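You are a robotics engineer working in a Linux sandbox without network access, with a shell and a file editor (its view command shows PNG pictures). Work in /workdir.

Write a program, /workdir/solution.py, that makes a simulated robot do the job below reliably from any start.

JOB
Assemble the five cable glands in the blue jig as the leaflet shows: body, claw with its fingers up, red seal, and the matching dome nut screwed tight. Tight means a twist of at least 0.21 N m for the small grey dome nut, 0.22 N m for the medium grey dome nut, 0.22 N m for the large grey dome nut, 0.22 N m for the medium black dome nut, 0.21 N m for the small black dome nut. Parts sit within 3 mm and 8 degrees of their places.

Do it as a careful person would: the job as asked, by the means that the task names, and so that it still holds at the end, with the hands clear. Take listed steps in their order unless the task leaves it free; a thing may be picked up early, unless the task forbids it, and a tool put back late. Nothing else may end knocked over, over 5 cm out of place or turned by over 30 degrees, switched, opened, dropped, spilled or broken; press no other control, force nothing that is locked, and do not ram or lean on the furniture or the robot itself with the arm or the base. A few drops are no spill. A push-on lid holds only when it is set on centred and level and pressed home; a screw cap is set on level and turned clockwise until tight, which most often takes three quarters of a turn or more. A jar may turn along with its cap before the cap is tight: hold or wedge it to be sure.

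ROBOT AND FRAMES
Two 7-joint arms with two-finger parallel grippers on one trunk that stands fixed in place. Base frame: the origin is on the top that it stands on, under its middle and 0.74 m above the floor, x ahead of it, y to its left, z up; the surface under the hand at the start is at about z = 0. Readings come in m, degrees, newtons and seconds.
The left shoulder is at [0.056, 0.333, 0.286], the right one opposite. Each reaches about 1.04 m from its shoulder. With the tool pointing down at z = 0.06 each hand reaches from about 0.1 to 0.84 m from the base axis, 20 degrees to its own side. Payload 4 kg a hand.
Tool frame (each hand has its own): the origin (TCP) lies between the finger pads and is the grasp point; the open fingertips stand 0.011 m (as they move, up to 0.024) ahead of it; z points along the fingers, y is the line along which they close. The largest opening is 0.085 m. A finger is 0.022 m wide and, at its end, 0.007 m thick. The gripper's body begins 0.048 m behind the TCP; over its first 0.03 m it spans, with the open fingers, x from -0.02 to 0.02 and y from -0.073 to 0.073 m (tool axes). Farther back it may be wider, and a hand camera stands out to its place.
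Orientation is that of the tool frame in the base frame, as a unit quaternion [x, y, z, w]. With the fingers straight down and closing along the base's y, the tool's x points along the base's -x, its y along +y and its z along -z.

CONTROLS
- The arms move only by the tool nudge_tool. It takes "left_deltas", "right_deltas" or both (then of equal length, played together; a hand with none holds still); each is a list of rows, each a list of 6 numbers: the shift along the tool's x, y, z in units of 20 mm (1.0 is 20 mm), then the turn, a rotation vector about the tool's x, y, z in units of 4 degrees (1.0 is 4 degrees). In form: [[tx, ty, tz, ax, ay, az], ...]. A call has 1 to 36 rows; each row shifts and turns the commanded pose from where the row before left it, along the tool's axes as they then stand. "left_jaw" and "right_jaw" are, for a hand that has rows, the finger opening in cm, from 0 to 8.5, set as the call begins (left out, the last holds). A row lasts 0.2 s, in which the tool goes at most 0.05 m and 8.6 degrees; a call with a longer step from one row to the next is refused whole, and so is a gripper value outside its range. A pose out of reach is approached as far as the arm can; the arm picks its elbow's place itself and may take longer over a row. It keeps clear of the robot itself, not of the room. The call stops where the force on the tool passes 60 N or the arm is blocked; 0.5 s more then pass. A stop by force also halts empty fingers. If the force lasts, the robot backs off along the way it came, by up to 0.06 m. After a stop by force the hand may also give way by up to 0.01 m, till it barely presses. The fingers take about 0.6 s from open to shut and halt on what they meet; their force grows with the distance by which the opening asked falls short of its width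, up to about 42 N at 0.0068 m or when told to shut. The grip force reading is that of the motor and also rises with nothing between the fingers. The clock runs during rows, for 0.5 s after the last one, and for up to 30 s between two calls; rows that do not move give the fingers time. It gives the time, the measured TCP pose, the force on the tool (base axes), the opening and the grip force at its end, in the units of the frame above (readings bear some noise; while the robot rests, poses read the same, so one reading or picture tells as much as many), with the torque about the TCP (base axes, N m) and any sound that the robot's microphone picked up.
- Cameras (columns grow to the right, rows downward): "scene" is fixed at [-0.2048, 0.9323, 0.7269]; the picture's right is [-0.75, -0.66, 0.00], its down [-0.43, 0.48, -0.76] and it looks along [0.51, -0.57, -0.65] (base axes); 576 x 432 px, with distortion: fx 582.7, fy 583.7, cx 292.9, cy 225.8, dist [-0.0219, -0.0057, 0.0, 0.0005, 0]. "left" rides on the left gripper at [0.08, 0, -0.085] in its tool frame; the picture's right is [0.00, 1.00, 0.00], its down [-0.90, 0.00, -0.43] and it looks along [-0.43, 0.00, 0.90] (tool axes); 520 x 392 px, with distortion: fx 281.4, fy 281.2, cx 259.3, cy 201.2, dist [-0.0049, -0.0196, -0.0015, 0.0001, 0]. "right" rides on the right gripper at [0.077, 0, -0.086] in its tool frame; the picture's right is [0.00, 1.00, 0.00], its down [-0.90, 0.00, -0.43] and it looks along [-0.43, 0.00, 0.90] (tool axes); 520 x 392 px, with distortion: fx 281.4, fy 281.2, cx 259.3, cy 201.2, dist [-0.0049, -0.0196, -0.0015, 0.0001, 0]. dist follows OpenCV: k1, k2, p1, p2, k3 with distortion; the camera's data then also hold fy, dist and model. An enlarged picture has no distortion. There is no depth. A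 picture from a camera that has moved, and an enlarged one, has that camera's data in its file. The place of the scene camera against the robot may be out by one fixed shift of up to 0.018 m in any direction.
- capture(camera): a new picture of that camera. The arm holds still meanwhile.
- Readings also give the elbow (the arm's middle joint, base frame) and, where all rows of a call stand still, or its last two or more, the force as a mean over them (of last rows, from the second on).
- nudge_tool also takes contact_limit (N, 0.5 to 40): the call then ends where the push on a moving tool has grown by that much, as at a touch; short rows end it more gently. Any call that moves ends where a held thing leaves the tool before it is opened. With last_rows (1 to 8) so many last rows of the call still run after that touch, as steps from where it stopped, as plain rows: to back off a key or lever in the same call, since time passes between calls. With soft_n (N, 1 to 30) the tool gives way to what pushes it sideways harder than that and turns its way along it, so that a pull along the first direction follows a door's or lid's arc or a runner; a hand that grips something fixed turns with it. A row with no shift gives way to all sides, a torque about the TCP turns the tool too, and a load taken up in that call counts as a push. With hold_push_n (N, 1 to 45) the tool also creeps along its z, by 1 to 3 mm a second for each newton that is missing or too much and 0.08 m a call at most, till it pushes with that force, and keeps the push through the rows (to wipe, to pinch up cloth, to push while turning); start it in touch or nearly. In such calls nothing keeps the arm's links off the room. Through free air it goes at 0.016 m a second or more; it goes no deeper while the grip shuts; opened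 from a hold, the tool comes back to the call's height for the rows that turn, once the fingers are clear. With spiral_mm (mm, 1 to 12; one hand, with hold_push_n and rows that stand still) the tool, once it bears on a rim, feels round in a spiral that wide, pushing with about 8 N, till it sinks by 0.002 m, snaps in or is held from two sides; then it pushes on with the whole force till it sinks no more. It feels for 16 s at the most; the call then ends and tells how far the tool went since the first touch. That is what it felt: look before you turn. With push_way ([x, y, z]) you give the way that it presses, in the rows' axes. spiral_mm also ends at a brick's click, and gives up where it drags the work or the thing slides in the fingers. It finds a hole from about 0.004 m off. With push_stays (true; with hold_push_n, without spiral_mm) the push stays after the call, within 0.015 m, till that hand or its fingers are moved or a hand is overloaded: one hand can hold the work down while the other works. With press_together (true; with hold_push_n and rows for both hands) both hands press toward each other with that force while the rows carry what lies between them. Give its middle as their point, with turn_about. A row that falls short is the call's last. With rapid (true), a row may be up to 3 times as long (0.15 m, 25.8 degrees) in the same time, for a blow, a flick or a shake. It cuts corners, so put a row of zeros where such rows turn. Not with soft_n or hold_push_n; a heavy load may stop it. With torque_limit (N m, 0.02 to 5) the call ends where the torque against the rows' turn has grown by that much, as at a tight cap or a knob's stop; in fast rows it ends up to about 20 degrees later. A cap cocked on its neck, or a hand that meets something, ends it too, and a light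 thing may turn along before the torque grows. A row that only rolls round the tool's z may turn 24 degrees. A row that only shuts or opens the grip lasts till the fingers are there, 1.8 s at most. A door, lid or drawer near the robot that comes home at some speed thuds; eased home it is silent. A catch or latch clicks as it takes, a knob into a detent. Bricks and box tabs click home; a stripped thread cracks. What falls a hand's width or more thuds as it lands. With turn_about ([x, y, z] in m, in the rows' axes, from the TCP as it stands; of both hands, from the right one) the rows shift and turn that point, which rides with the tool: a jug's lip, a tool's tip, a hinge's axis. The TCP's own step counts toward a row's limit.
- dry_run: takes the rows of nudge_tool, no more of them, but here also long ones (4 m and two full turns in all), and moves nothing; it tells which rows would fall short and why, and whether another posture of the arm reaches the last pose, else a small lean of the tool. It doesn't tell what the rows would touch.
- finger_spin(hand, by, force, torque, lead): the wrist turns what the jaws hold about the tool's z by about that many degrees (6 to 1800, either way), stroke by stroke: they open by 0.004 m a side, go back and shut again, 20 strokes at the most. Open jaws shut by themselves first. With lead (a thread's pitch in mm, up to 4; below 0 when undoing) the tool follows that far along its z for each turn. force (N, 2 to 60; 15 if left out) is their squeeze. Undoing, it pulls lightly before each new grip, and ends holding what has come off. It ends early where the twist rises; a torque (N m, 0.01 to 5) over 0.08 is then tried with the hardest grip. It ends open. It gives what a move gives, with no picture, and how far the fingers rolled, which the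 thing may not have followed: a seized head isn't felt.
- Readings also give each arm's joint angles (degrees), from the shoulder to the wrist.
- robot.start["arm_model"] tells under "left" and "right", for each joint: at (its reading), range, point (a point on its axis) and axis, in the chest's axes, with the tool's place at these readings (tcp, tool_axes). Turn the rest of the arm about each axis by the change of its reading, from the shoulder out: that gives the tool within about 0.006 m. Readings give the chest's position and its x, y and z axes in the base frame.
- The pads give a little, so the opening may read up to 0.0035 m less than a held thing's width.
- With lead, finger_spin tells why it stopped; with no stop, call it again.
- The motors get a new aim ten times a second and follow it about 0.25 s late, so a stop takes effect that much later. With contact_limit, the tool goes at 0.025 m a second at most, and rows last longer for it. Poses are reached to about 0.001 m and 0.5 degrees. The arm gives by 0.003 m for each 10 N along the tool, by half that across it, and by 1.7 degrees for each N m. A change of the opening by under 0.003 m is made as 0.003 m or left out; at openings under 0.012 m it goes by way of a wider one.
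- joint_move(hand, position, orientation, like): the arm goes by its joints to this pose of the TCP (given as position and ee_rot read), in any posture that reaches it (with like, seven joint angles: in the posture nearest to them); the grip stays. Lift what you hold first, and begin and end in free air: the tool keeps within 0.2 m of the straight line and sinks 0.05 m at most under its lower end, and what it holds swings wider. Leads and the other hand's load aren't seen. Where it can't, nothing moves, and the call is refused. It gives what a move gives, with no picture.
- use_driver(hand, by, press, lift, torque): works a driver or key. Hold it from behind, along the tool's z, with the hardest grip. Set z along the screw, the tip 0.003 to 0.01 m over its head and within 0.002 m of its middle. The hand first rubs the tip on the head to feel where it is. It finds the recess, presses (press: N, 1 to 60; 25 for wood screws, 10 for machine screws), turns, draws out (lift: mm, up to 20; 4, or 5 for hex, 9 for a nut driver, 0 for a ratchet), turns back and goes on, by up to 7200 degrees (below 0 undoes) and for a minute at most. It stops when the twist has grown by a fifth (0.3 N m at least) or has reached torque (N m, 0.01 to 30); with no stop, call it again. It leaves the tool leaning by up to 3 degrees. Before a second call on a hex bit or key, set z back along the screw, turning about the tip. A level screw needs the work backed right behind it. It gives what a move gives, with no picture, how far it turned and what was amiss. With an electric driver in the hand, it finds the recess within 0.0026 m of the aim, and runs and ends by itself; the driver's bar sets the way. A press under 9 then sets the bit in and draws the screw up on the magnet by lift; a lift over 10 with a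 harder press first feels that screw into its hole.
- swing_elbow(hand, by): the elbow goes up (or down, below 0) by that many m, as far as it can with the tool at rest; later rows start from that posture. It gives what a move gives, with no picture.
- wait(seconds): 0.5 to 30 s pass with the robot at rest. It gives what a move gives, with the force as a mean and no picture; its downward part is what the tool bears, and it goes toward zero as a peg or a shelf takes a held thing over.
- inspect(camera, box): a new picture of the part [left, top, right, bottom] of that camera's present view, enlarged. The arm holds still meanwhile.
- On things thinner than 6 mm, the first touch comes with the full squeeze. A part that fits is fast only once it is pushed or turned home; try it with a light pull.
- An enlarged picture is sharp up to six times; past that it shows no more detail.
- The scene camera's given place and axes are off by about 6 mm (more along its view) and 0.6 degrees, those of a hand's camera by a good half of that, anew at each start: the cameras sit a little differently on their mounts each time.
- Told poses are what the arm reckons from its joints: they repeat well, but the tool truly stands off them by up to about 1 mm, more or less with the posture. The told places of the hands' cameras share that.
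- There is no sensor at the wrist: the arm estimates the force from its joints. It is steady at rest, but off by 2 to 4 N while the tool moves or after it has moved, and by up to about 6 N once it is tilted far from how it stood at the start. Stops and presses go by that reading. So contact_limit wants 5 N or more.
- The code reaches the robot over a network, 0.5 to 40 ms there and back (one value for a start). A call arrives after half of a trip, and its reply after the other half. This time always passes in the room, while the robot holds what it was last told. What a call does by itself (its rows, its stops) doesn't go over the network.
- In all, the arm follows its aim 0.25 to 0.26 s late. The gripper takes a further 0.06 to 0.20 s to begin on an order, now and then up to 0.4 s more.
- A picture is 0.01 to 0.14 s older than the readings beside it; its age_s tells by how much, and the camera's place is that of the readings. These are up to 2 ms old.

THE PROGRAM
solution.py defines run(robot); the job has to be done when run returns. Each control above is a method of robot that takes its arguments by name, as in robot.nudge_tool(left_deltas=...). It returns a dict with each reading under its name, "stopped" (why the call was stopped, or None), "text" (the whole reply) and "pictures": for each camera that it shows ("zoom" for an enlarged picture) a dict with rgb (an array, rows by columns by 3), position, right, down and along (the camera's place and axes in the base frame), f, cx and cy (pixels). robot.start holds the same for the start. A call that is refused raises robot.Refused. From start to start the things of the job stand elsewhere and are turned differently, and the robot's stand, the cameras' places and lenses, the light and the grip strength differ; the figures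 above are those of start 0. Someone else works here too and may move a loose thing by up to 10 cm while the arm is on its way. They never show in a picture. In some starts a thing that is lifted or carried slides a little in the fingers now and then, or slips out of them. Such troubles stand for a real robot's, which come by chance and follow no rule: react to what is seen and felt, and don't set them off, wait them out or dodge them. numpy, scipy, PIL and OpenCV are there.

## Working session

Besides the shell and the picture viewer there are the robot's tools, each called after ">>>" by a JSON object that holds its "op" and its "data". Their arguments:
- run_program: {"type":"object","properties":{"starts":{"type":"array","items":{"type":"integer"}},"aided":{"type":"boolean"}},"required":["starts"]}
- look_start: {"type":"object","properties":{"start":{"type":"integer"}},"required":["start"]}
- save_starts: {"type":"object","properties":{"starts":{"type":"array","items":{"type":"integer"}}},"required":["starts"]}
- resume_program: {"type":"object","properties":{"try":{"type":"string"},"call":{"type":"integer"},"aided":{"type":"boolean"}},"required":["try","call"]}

Start 0 reads:
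t: 0.0
left_position: [0.2067, 0.7817, 0.306]
left_ee_rot: [0.0, 1.0, 0.001, 0.0]
left_contact_force: [0.0, 0.0, 0.0]
left_ft_torque: [0.0, 0.0, 0.0]
left_grip_width: 0.0852
left_gripper_force: 0.0
left_joint angles: [-55.1, 24.0, 26.6, 78.1, -10.6, 80.3, -98.5]
left_elbow: [0.1539, 0.4759, 0.6689]
right_position: [0.3724, 0.0556, 0.2676]
right_ee_rot: [0.001, 1.0, 0.001, 0.0]
right_contact_force: [0.0, 0.0, 0.0]
right_ft_torque: [0.0, 0.0, 0.0]
right_grip_width: 0.0852
right_gripper_force: 0.0
right_joint angles: [51.9, 27.2, 1.7, 78.0, -0.9, 74.7, 129.8]
right_elbow: [0.1831, -0.1819, 0.66]
chest position: [-0.0001, 0.0001, 0.2856]
chest axes: [[1.0, 0.0, 0.0], [0.0, 1.0, 0.0], [0.0, 0.0, 1.0]]
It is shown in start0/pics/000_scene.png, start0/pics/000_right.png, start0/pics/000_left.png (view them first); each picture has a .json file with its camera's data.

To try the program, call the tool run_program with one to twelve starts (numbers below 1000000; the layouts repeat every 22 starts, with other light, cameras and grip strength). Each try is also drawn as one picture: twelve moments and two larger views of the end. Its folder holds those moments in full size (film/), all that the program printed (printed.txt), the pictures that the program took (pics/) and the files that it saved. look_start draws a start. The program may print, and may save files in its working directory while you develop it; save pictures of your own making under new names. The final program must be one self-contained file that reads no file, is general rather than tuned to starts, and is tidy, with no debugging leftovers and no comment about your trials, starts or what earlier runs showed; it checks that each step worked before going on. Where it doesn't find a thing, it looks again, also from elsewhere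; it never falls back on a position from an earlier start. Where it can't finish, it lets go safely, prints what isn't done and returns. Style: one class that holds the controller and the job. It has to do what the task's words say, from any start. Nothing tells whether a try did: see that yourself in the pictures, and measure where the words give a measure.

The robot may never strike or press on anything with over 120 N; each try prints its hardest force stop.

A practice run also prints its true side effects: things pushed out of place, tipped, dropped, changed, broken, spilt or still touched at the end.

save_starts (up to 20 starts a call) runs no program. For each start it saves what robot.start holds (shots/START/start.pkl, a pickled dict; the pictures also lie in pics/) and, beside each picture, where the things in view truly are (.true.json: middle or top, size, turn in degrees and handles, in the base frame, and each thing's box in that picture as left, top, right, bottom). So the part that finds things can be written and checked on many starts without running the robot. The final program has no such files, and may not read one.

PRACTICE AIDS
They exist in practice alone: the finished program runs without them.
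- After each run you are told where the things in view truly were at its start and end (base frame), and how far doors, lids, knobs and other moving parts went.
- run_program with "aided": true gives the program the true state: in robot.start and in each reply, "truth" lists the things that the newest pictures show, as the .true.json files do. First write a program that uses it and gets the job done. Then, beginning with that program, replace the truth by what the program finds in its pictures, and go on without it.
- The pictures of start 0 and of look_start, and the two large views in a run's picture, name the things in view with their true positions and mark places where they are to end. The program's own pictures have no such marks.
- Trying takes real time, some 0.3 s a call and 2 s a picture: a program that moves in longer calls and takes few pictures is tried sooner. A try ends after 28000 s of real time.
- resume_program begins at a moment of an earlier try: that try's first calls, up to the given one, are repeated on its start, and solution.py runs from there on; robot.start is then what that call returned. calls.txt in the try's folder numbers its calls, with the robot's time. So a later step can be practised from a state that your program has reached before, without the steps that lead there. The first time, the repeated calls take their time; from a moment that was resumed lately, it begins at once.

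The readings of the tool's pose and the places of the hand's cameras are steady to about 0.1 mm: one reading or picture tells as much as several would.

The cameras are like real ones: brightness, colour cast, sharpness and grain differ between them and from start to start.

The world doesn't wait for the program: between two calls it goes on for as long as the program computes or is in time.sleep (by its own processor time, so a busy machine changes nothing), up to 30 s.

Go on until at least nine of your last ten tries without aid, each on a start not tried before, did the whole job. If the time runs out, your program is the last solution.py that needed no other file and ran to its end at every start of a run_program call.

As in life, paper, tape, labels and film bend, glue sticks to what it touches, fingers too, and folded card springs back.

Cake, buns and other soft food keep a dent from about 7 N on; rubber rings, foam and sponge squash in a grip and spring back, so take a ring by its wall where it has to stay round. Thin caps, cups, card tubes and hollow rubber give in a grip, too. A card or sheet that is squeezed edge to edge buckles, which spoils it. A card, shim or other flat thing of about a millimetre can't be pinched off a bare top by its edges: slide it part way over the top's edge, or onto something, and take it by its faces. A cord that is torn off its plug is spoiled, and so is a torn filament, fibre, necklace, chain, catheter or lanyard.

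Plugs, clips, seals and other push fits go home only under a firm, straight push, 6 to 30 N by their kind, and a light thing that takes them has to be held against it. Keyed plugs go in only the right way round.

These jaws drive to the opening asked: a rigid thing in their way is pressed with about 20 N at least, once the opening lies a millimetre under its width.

```bash
cd /workdir; ls -laR . | head -50; cat start0/pics/*.json; nproc; free -g; python3 -c "import cv2, numpy, scipy; print(cv2.__version__, numpy.__version__, scipy.__version__)"; pip list 2>/dev/null
```

```text
.:
total 16
drwxr-xr-x  4 agent agent 4096 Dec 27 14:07 .
drwxr-xr-x 22 root  root  4096 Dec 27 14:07 ..
drwxr-xr-x  2 agent agent 4096 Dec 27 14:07 pics
drwxr-xr-x  3 agent agent 4096 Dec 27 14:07 start0

./pics:
total 8
drwxr-xr-x 2 agent agent 4096 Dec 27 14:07 .
drwxr-xr-x 4 agent agent 4096 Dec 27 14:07 ..

./start0:
total 12
drwxr-xr-x 3 agent agent 4096 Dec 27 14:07 .
drwxr-xr-x 4 agent agent 4096 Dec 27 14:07 ..
drwxr-xr-x 2 agent agent 4096 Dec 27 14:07 pics

./start0/pics:
total 920
drwxr-xr-x 2 agent agent   4096 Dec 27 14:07 .
drwxr-xr-x 3 agent agent   4096 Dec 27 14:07 ..
-rw-r--r-- 1 agent agent    273 Jan  1  1970 000_left.json
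-rw-r--r-- 1 agent agent 267884 Jan  1  1970 000_left.png
-rw-r--r-- 1 agent agent    275 Jan  1  1970 000_right.json
-rw-r--r-- 1 agent agent 282765 Jan  1  1970 000_right.png
-rw-r--r-- 1 agent agent    274 Jan  1  1970 000_scene.json
-rw-r--r-- 1 agent agent 363116 Jan  1  1970 000_scene.png
{"position": [0.1272, 0.7819, 0.3916], "right": [-0.0007, 1.0, 0.0015], "down": [0.9029, -0.0, 0.4299], "along": [0.4299, 0.0016, -0.9029], "f": 281.4, "cx": 259.3, "cy": 201.2, "fy": 281.2, "dist": [-0.0049, -0.0196, -0.0015, 0.0001, 0], "model": "radial", "age_s": 0.015}{"position": [0.2952, 0.0565, 0.3534], "right": [0.0004, 1.0, 0.0012], "down": [0.9032, -0.0009, 0.4292], "along": [0.4292, 0.0009, -0.9032], "f": 281.4, "cx": 259.3, "cy": 201.2, "fy": 281.2, "dist": [-0.0049, -0.0196, -0.0015, 0.0001, 0], "model": "radial", "age_s": 0.034}{"position": [-0.2048, 0.9323, 0.7269], "right": [-0.747, -0.6648, 0.0], "down": [-0.4305, 0.4837, -0.762], "along": [0.5066, -0.5692, -0.6476], "f": 582.7, "cx": 292.9, "cy": 225.8, "fy": 583.7, "dist": [-0.0219, -0.0057, 0.0, 0.0005, 0], "model": "radial", "age_s": 0.016}2
               total        used        free      shared  buff/cache   available
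Mem:               3           0           3           0           0           3
Swap:              0           0           0
4.12.0 2.3.5 1.16.1
```

View /workdir/start0/pics/000_scene.png

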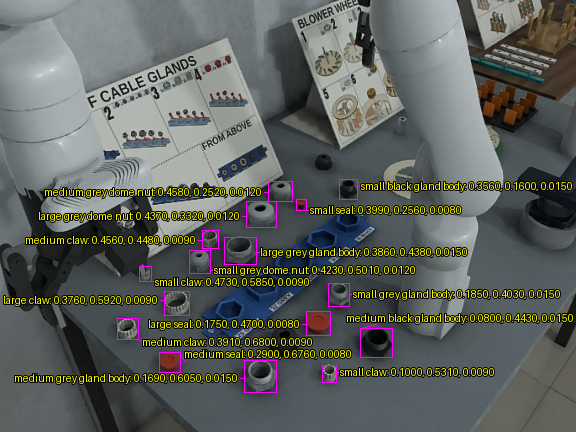

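View /workdir/start0/pics/000_right.png

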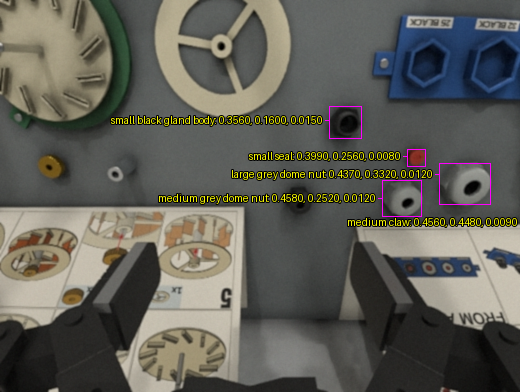

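View /workdir/start0/pics/000_left.png

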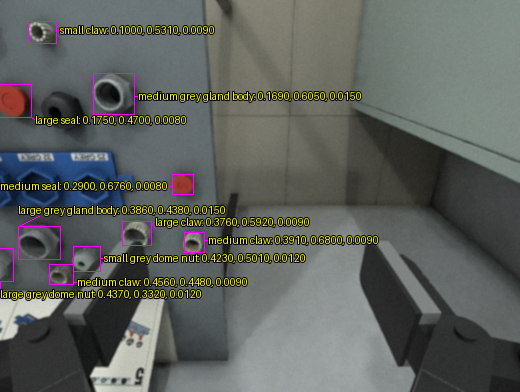

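>>> {"op": "save_starts", "data": {"starts": [0,1,2,3,4,5,6,7,8,9,10,11]}}

```text
shots/0: start.pkl, pics/000_scene.true.json, pics/000_right.true.json, pics/000_left.true.json
shots/1: start.pkl, pics/000_scene.true.json, pics/000_right.true.json, pics/000_left.true.json
shots/2: start.pkl, pics/000_scene.true.json, pics/000_right.true.json, pics/000_left.true.json
shots/3: start.pkl, pics/000_scene.true.json, pics/000_right.true.json, pics/000_left.true.json
shots/4: start.pkl, pics/000_scene.true.json, pics/000_right.true.json, pics/000_left.true.json
shots/5: start.pkl, pics/000_scene.true.json, pics/000_right.true.json, pics/000_left.true.json
shots/6: start.pkl, pics/000_scene.true.json, pics/000_right.true.json, pics/000_left.true.json
shots/7: start.pkl, pics/000_scene.true.json, pics/000_right.true.json, pics/000_left.true.json
shots/8: start.pkl, pics/000_scene.true.json, pics/000_right.true.json, pics/000_left.true.json
shots/9: start.pkl, pics/000_scene.true.json, pics/000_right.true.json, pics/000_left.true.json
shots/10: start.pkl, pics/000_scene.true.json, pics/000_right.true.json, pics/000_left.true.json
shots/11: start.pkl, pics/000_scene.true.json, pics/000_right.true.json, pics/000_left.true.json
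```

>>> {"op": "save_starts", "data": {"starts": [12,13,14,15,16,17,18,19,20,21]}}

```text
shots/12: start.pkl, pics/000_scene.true.json, pics/000_right.true.json, pics/000_left.true.json
shots/13: start.pkl, pics/000_scene.true.json, pics/000_right.true.json, pics/000_left.true.json
shots/14: start.pkl, pics/000_scene.true.json, pics/000_right.true.json, pics/000_left.true.json
shots/15: start.pkl, pics/000_scene.true.json, pics/000_right.true.json, pics/000_left.true.json
shots/16: start.pkl, pics/000_scene.true.json, pics/000_right.true.json, pics/000_left.true.json
shots/17: start.pkl, pics/000_scene.true.json, pics/000_right.true.json, pics/000_left.true.json
shots/18: start.pkl, pics/000_scene.true.json, pics/000_right.true.json, pics/000_left.true.json
shots/19: start.pkl, pics/000_scene.true.json, pics/000_right.true.json, pics/000_left.true.json
shots/20: start.pkl, pics/000_scene.true.json, pics/000_right.true.json, pics/000_left.true.json
shots/21: start.pkl, pics/000_scene.true.json, pics/000_right.true.json, pics/000_left.true.json
```

```bash
cd /workdir; ls -R shots/0; cat shots/0/pics/000_scene.true.json; echo; python3 -c "
import pickle
d=pickle.load(open('shots/0/start.pkl','rb'))
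for k,v in d.items():
    if k=='pictures':
        for c,p in v.items(): print(c,{a:(b if a!='rgb' else b.shape) for a,b in p.items()})
    else: print(k,':',v)
"
```

```text
shots/0:
pics
start.pkl

shots/0/pics:
000_left.json
000_left.png
000_left.true.json
000_right.json
000_right.png
000_right.true.json
000_scene.json
000_scene.png
000_scene.true.json
{"time_s": 0.0, "things": [{"name": "small grey gland body", "centre": [0.185, 0.403, 0.015], "size": [0.033, 0.038, 0.03], "yaw": 48.0, "tilt": 0, "foot_top_z": [0.0, 0.03], "box": [328, 283, 349, 306]}, {"name": "small claw", "centre": [0.1, 0.531, 0.009], "size": [0.02, 0.02, 0.018], "yaw": -14.0, "tilt": 0, "foot_top_z": [0.0, 0.018], "box": [322, 365, 336, 382]}, {"name": "medium grey gland body", "centre": [0.169, 0.605, 0.015], "size": [0.042, 0.048, 0.03], "yaw": -150.0, "tilt": 0, "foot_top_z": [0.0, 0.03], "box": [244, 360, 276, 392]}, {"name": "medium claw", "centre": [0.456, 0.448, 0.009], "size": [0.029, 0.029, 0.018], "yaw": 67.0, "tilt": 0, "foot_top_z": [0.0, 0.018], "box": [202, 230, 218, 248]}, {"name": "large grey gland body", "centre": [0.386, 0.438, 0.015], "size": [0.052, 0.06, 0.03], "yaw": -180.0, "tilt": 0, "foot_top_z": [0.0, 0.03], "box": [224, 237, 256, 264]}, {"name": "large claw", "centre": [0.376, 0.592, 0.009], "size": [0.039, 0.039, 0.018], "yaw": 58.0, "tilt": 0, "foot_top_z": [0.0, 0.018], "box": [164, 291, 189, 315]}, {"name": "large seal", "centre": [0.175, 0.47, 0.008], "size": [0.039, 0.039, 0.016], "yaw": -10.0, "tilt": 0, "foot_top_z": [0.0, 0.016], "box": [306, 311, 330, 335]}, {"name": "medium black gland body", "centre": [0.08, 0.443, 0.015], "size": [0.042, 0.048, 0.03], "yaw": -177.0, "tilt": 0, "foot_top_z": [0.0, 0.03], "box": [360, 328, 392, 357]}, {"name": "medium claw",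 "centre": [0.391, 0.68, 0.009], "size": [0.029, 0.029, 0.018], "yaw": -180.0, "tilt": 0, "foot_top_z": [0.0, 0.018], "box": [117, 318, 138, 339]}, {"name": "medium seal", "centre": [0.29, 0.676, 0.008], "size": [0.029, 0.029, 0.016], "yaw": 175.0, "tilt": 0, "foot_top_z": [0.0, 0.016], "box": [159, 352, 180, 372]}, {"name": "small black gland body", "centre": [0.356, 0.16, 0.015], "size": [0.033, 0.038, 0.03], "yaw": 173.0, "tilt": 0, "foot_top_z": [0.0, 0.03], "box": [339, 179, 357, 199]}, {"name": "small claw", "centre": [0.473, 0.585, 0.009], "size": [0.02, 0.02, 0.018], "yaw": 82.0, "tilt": 0, "foot_top_z": [0.0, 0.018], "box": [139, 266, 151, 281]}, {"name": "small seal", "centre": [0.399, 0.256, 0.008], "size": [0.02, 0.02, 0.016], "yaw": 162.0, "tilt": 0, "foot_top_z": [0.0, 0.016], "box": [296, 199, 306, 210]}, {"name": "small grey dome nut", "centre": [0.423, 0.501, 0.012], "size": [0.033, 0.038, 0.025], "yaw": -88.0, "tilt": 0, "foot_top_z": [0.0, 0.025], "box": [189, 250, 210, 273]}, {"name": "medium grey dome nut", "centre": [0.458, 0.252, 0.012], "size": [0.042, 0.048, 0.025], "yaw": -168.0, "tilt": 0, "foot_top_z": [0.0, 0.025], "box": [268, 181, 292, 201]}, {"name": "large grey dome nut", "centre": [0.437, 0.332, 0.012], "size": [0.052, 0.06, 0.025], "yaw": -177.0, "tilt": 0, "foot_top_z": [0.0, 0.025], "box": [246, 201, 276, 227]}]}
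stopped : None
text : t: 0.0
left_position: [0.2067, 0.7817, 0.306]
left_ee_rot: [0.0, 1.0, 0.001, 0.0]
left_contact_force: [0.0, 0.0, 0.0]
left_ft_torque: [0.0, 0.0, 0.0]
left_grip_width: 0.0852
left_gripper_force: 0.0
left_joint angles: [-55.1, 24.0, 26.6, 78.1, -10.6, 80.3, -98.5]
left_elbow: [0.1539, 0.4759, 0.6689]
right_position: [0.3724, 0.0556, 0.2676]
right_ee_rot: [0.001, 1.0, 0.001, 0.0]
right_contact_force: [0.0, 0.0, 0.0]
right_ft_torque: [0.0, 0.0, 0.0]
right_grip_width: 0.0852
right_gripper_force: 0.0
right_joint angles: [51.9, 27.2, 1.7, 78.0, -0.9, 74.7, 129.8]
right_elbow: [0.1831, -0.1819, 0.66]
chest position: [-0.0001, 0.0001, 0.2856]
chest axes: [[1.0, 0.0, 0.0], [0.0, 1.0, 0.0], [0.0, 0.0, 1.0]]
t : 0.0
left_position : [0.2067, 0.7817, 0.306]
left_ee_rot : [0.0, 1.0, 0.001, 0.0]
left_contact_force : [0.0, 0.0, 0.0]
left_ft_torque : [0.0, 0.0, 0.0]
left_grip_width : 0.0852
left_gripper_force : 0.0
left_joint angles : [-55.1, 24.0, 26.6, 78.1, -10.6, 80.3, -98.5]
left_elbow : [0.1539, 0.4759, 0.6689]
right_position : [0.3724, 0.0556, 0.2676]
right_ee_rot : [0.001, 1.0, 0.001, 0.0]
right_contact_force : [0.0, 0.0, 0.0]
right_ft_torque : [0.0, 0.0, 0.0]
right_grip_width : 0.0852
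right_gripper_force : 0.0
right_joint angles : [51.9, 27.2, 1.7, 78.0, -0.9, 74.7, 129.8]
right_elbow : [0.1831, -0.1819, 0.66]
chest position : [-0.0001, 0.0001, 0.2856]
chest axes : [[1.0, 0.0, 0.0], [0.0, 1.0, 0.0], [0.0, 0.0, 1.0]]
scene {'position': array([-0.2048,  0.9323,  0.7269]), 'right': array([-0.747 , -0.6648,  0.    ]), 'down': array([-0.4305,  0.4837, -0.762 ]), 'along': array([ 0.5066, -0.5692, -0.6476]), 'f': 582.7, 'cx': 292.9, 'cy': 225.8, 'fy': 583.7, 'dist': array([-0.0219, -0.0057,  0.    ,  0.0005,  0.    ]), 'model': 'radial', 'age_s': 0.016, 'rgb': (432, 576, 3)}
right {'position': array([0.2952, 0.0565, 0.3534]), 'right': array([4.0e-04, 1.0e+00, 1.2e-03]), 'down': array([ 9.032e-01, -9.000e-04,  4.292e-01]), 'along': array([ 4.292e-01,  9.000e-04, -9.032e-01]), 'f': 281.4, 'cx': 259.3, 'cy': 201.2, 'fy': 281.2, 'dist': array([-0.0049, -0.0196, -0.0015,  0.0001,  0.    ]), 'model': 'radial', 'age_s': 0.034, 'rgb': (392, 520, 3)}
left {'position': array([0.1272, 0.7819, 0.3916]), 'right': array([-7.0e-04,  1.0e+00,  1.5e-03]), 'down': array([ 0.9029, -0.    ,  0.4299]), 'along': array([ 0.4299,  0.0016, -0.9029]), 'f': 281.4, 'cx': 259.3, 'cy': 201.2, 'fy': 281.2, 'dist': array([-0.0049, -0.0196, -0.0015,  0.0001,  0.    ]), 'model': 'radial', 'age_s': 0.015, 'rgb': (392, 520, 3)}
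arm_model : {'left': {'at': [-55.14, 23.96, 26.56, 78.12, -10.62, 80.29, -98.53], 'range': [[-175.0, 175.0], [-126.0, 126.0], [-175.0, 175.0], [2.0, 145.0], [-175.0, 175.0], [-117.0, 117.0], [-175.0, 175.0]], 'point': [[0.06, 0.33, -0.1283], [0.0556, 0.3331, 0.0], [0.0992, 0.4068, 0.1923], [0.1542, 0.4758, 0.3834], [0.1908, 0.6779, 0.3473], [0.2064, 0.7812, 0.3296], [0.2066, 0.7814, 0.1622]], 'axis': [[0.0, 0.0, -1.0], [-0.8206, 0.5715, 0.0], [0.2321, 0.3333, 0.9138], [-0.9675, 0.176, 0.1816], [0.1459, 0.975, -0.1673], [-0.989, 0.148, 0.0], [0.0002, 0.0014, -1.0]], 'slides': [False, False, False, False, False, False, False], 'tcp': [0.2067, 0.7816, 0.0201], 'tool_axes': [[-1.0, -0.0002, -0.0002], [-0.0002, 1.0, 0.0014], [0.0002, 0.0014, -1.0]]}, 'right': {'at': [51.87, 27.21, 1.72, 78.01, -0.88, 74.74, 129.83], 'range': [[-175.0, 175.0], [-126.0, 126.0], [-175.0, 175.0], [2.0, 145.0], [-175.0, 175.0], [-117.0, 117.0], [-175.0, 175.0]], 'point': [[0.06, -0.33, -0.1283], [0.0642, -0.3333, 0.0], [0.1287, -0.2616, 0.1871], [0.1832, -0.1818, 0.3741], [0.3072, -0.0234, 0.3193], [0.3726, 0.0551, 0.2915], [0.3724, 0.0555, 0.1241]], 'axis': [[0.0, 0.0, 1.0], [-0.7866, 0.6175, 0.0], [-0.2824, -0.3597, -0.8893], [-0.7698, 0.6382, -0.0137], [-0.6186, -0.7405, 0.2625], [-0.7673, 0.6413, 0.0011], [0.0003, -0.0013, 1.0]], 'slides': [False, False, False, False, False, False, False], 'tcp': [0.3724, 0.0557, -0.018], 'tool_axes': [[-1.0, 0.001, 0.0003], [0.001, 1.0, 0.0013], [-0.0003, 0.0013, -1.0]]}}
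```

```bash
cd /workdir; python3 -c "
import pickle,json,numpy as np
from PIL import Image
for cam in ['scene','left','right']:
  for g in range(2):
    ims=[]
    for s in range(g*12,min(22,g*12+12)):
        d=pickle.load(open(f'shots/{s}/start.pkl','rb'))
        ims.append(d['pictures'][cam]['rgb'])
    while len(ims)<12: ims.append(ims[0]*0)
    M=np.vstack([np.hstack(ims[i*3:i*3+3]) for i in range(4)])
    Image.fromarray(M).save(f'pics/m_{cam}{g}.png')
for s in range(22):
    d=pickle.load(open(f'shots/{s}/start.pkl','rb'))
    print(s,d['left_position'],d['right_position'],d['pictures']['scene']['position'],d['chest position'], d['left_ee_rot'],d['right_ee_rot'])
    T={}
    for cam in ['scene','left','right']:
        for t in json.load(open(f'shots/{s}/pics/000_{cam}.true.json'))['things']:
            T[(t['name'],tuple(t['centre']))]=t
    c=np.array([k[1] for k in T])
    print('   ',len(T),c.min(0),c.max(0), set(t['tilt'] for t in T.values()))
"
```

```text
0 [0.2067, 0.7817, 0.306] [0.3724, 0.0556, 0.2676] [-0.2048  0.9323  0.7269] [-0.0001, 0.0001, 0.2856] [0.0, 1.0, 0.001, 0.0] [0.001, 1.0, 0.001, 0.0]
    16 [0.08  0.16  0.008] [0.473 0.68  0.015] {0}
1 [0.2064, 0.7815, 0.2421] [0.3761, 0.0122, 0.2674] [-0.1284  0.872   0.8254] [-0.0, 0.0002, 0.2859] [0.0, 1.0, 0.001, 0.0] [0.0, 1.0, 0.0, 0.0]
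    16 [0.047 0.174 0.008] [0.564 0.733 0.015] {0}
2 [0.4412, 0.6103, 0.2878] [0.3727, 0.051, 0.3443] [-0.0882  1.0954  1.1286] [0.0001, 0.0001, 0.2857] [0.0, 1.0, 0.001, 0.001] [0.0, 1.0, 0.001, 0.0]
    16 [0.008 0.281 0.008] [0.44  0.742 0.015] {0}
3 [0.4123, 0.5124, 0.2827] [0.3728, 0.0486, 0.2935] [-0.1198 -0.2083  0.8676] [0.0001, -0.0001, 0.2858] [0.0, 1.0, 0.0, 0.0] [0.001, 1.0, 0.001, 0.0]
    16 [0.042 0.018 0.008] [0.491 0.555 0.015] {0}
4 [0.35, 0.457, 0.3467] [0.3691, 0.0728, 0.3507] [0.0721 0.9849 0.6952] [0.0001, -0.0001, 0.286] [0.0, 1.0, 0.0, 0.0] [0.0, 1.0, 0.0, 0.0]
    16 [0.122 0.117 0.008] [0.441 0.677 0.015] {0}
5 [0.203, 0.7782, 0.3092] [0.3738, 0.041, 0.2729] [-0.3313 -0.4182  0.9315] [0.0001, -0.0, 0.2857] [0.0, 1.0, 0.0, 0.0] [0.0, 1.0, 0.0, 0.0]
    16 [0.032 0.183 0.008] [0.449 0.753 0.015] {0}
6 [0.0643, 0.8013, 0.2629] [0.3717, 0.0589, 0.2804] [-0.0541 -0.1004  0.8941] [0.0, 0.0001, 0.2859] [0.0, 1.0, 0.0, 0.0] [0.0, 1.0, 0.0, 0.0]
    16 [0.024 0.198 0.008] [0.471 0.697 0.015] {0}
7 [0.3904, 0.4641, 0.3298] [0.3746, 0.0378, 0.2434] [-0.0319  0.8776  0.8234] [-0.0, 0.0002, 0.2858] [0.002, 1.0, 0.0, 0.0] [0.0, 1.0, 0.001, 0.001]
    16 [0.016 0.052 0.008] [0.443 0.568 0.015] {0}
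8 [0.4378, 0.4674, 0.2526] [0.3757, 0.0075, 0.3083] [0.0174 0.8623 0.7696] [0.0, -0.0001, 0.2858] [0.0, 1.0, 0.0, 0.0] [0.002, 1.0, 0.001, -0.002]
    16 [ 0.019 -0.016  0.008] [0.546 0.562 0.015] {0}
9 [0.2074, 0.7815, 0.3085] [0.3707, 0.067, 0.3275] [-0.2172  0.8719  0.8673] [0.0002, -0.0001, 0.2857] [-0.001, 1.0, 0.0, 0.0] [0.001, 1.0, 0.001, 0.0]
    16 [0.052 0.12  0.008] [0.485 0.693 0.015] {0}
10 [0.3684, 0.565, 0.3497] [0.3728, 0.052, 0.2846] [-0.0701  1.1031  1.1608] [-0.0001, 0.0001, 0.2859] [-0.002, 1.0, -0.001, -0.001] [0.0, 1.0, 0.0, 0.0]
    16 [0.039 0.09  0.008] [0.435 0.677 0.015] {0}
11 [0.4335, 0.6154, 0.2415] [0.376, 0.0066, 0.2474] [-0.2821 -0.2186  0.6522] [0.0, 0.0, 0.2857] [0.0, 1.0, 0.0, 0.0] [0.0, 1.0, 0.0, 0.0]
    16 [ 0.08  -0.029  0.008] [0.55  0.555 0.015] {0}
12 [0.4381, 0.5243, 0.3313] [0.3753, 0.0229, 0.3332] [-0.1653 -0.1263  0.8733] [0.0001, 0.0001, 0.2859] [0.0, 1.0, 0.0, 0.0] [0.0, 1.0, 0.0, 0.0]
    16 [0.039 0.023 0.008] [0.51  0.565 0.015] {0}
13 [0.2069, 0.7813, 0.2982] [0.3762, 0.0058, 0.2639] [-0.1391  1.0137  0.6894] [0.0, -0.0001, 0.2859] [0.0, 1.0, 0.0, 0.0] [0.0, 1.0, 0.001, 0.001]
    16 [-0.013  0.233  0.008] [0.397 0.711 0.015] {0}
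14 [0.0625, 0.6766, 0.3473] [0.3725, 0.0503, 0.2799] [0.0592 1.0618 0.7374] [-0.0001, -0.0001, 0.2859] [0.001, 1.0, 0.001, 0.0] [0.0, 1.0, -0.001, 0.0]
    16 [0.015 0.269 0.008] [0.406 0.787 0.015] {0}
15 [0.0647, 0.8016, 0.2967] [0.376, 0.0048, 0.3263] [ 0.0532 -0.2224  0.7732] [0.0, 0.0001, 0.2859] [0.0, 1.0, 0.0, 0.0] [0.0, 1.0, 0.001, 0.0]
    16 [0.083 0.198 0.008] [0.507 0.752 0.015] {0}
16 [0.383, 0.4964, 0.3373] [0.3722, 0.0541, 0.3385] [-0.0015  0.0608  1.0291] [0.0001, 0.0001, 0.2859] [0.0, 1.0, 0.0, 0.0] [0.0, 1.0, -0.001, 0.0]
    16 [ 0.05  -0.01   0.008] [0.525 0.567 0.015] {0}
17 [0.0643, 0.8017, 0.2934] [0.3764, 0.0155, 0.3142] [ 0.0194 -0.2325  0.821 ] [-0.0001, 0.0001, 0.2859] [0.0, 1.0, 0.0, 0.0] [0.002, 1.0, 0.002, 0.001]
    16 [0.1   0.245 0.008] [0.445 0.761 0.015] {0}
18 [0.4466, 0.5608, 0.2843] [0.3739, 0.0404, 0.2636] [-0.2686  0.9532  0.7032] [0.0001, -0.0, 0.2857] [0.0, 1.0, 0.0, 0.0] [0.0, 1.0, 0.0, 0.0]
    16 [0.095 0.194 0.008] [0.515 0.768 0.015] {0}
19 [0.0689, 0.8053, 0.2759] [0.3753, 0.0265, 0.283] [-0.3242 -0.4924  0.9279] [-0.0001, 0.0001, 0.2859] [0.001, 1.0, 0.0, 0.0] [0.0, 1.0, 0.0, 0.0]
    16 [0.058 0.246 0.008] [0.438 0.781 0.015] {0}
20 [0.0644, 0.8014, 0.2507] [0.376, 0.0159, 0.2471] [-0.0281 -0.3316  0.5959] [-0.0001, -0.0002, 0.2858] [-0.001, 1.0, 0.0, -0.001] [0.0, 1.0, -0.001, 0.0]
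    16 [0.054 0.276 0.008] [0.417 0.74  0.015] {0}
21 [0.2059, 0.7812, 0.2518] [0.3741, 0.0423, 0.2552] [-0.2621  1.0176  0.6656] [-0.0001, 0.0001, 0.2859] [0.0, 1.0, 0.0, 0.0] [0.0, 1.0, 0.0, 0.0]
    16 [0.034 0.229 0.008] [0.51  0.784 0.015] {0}
```

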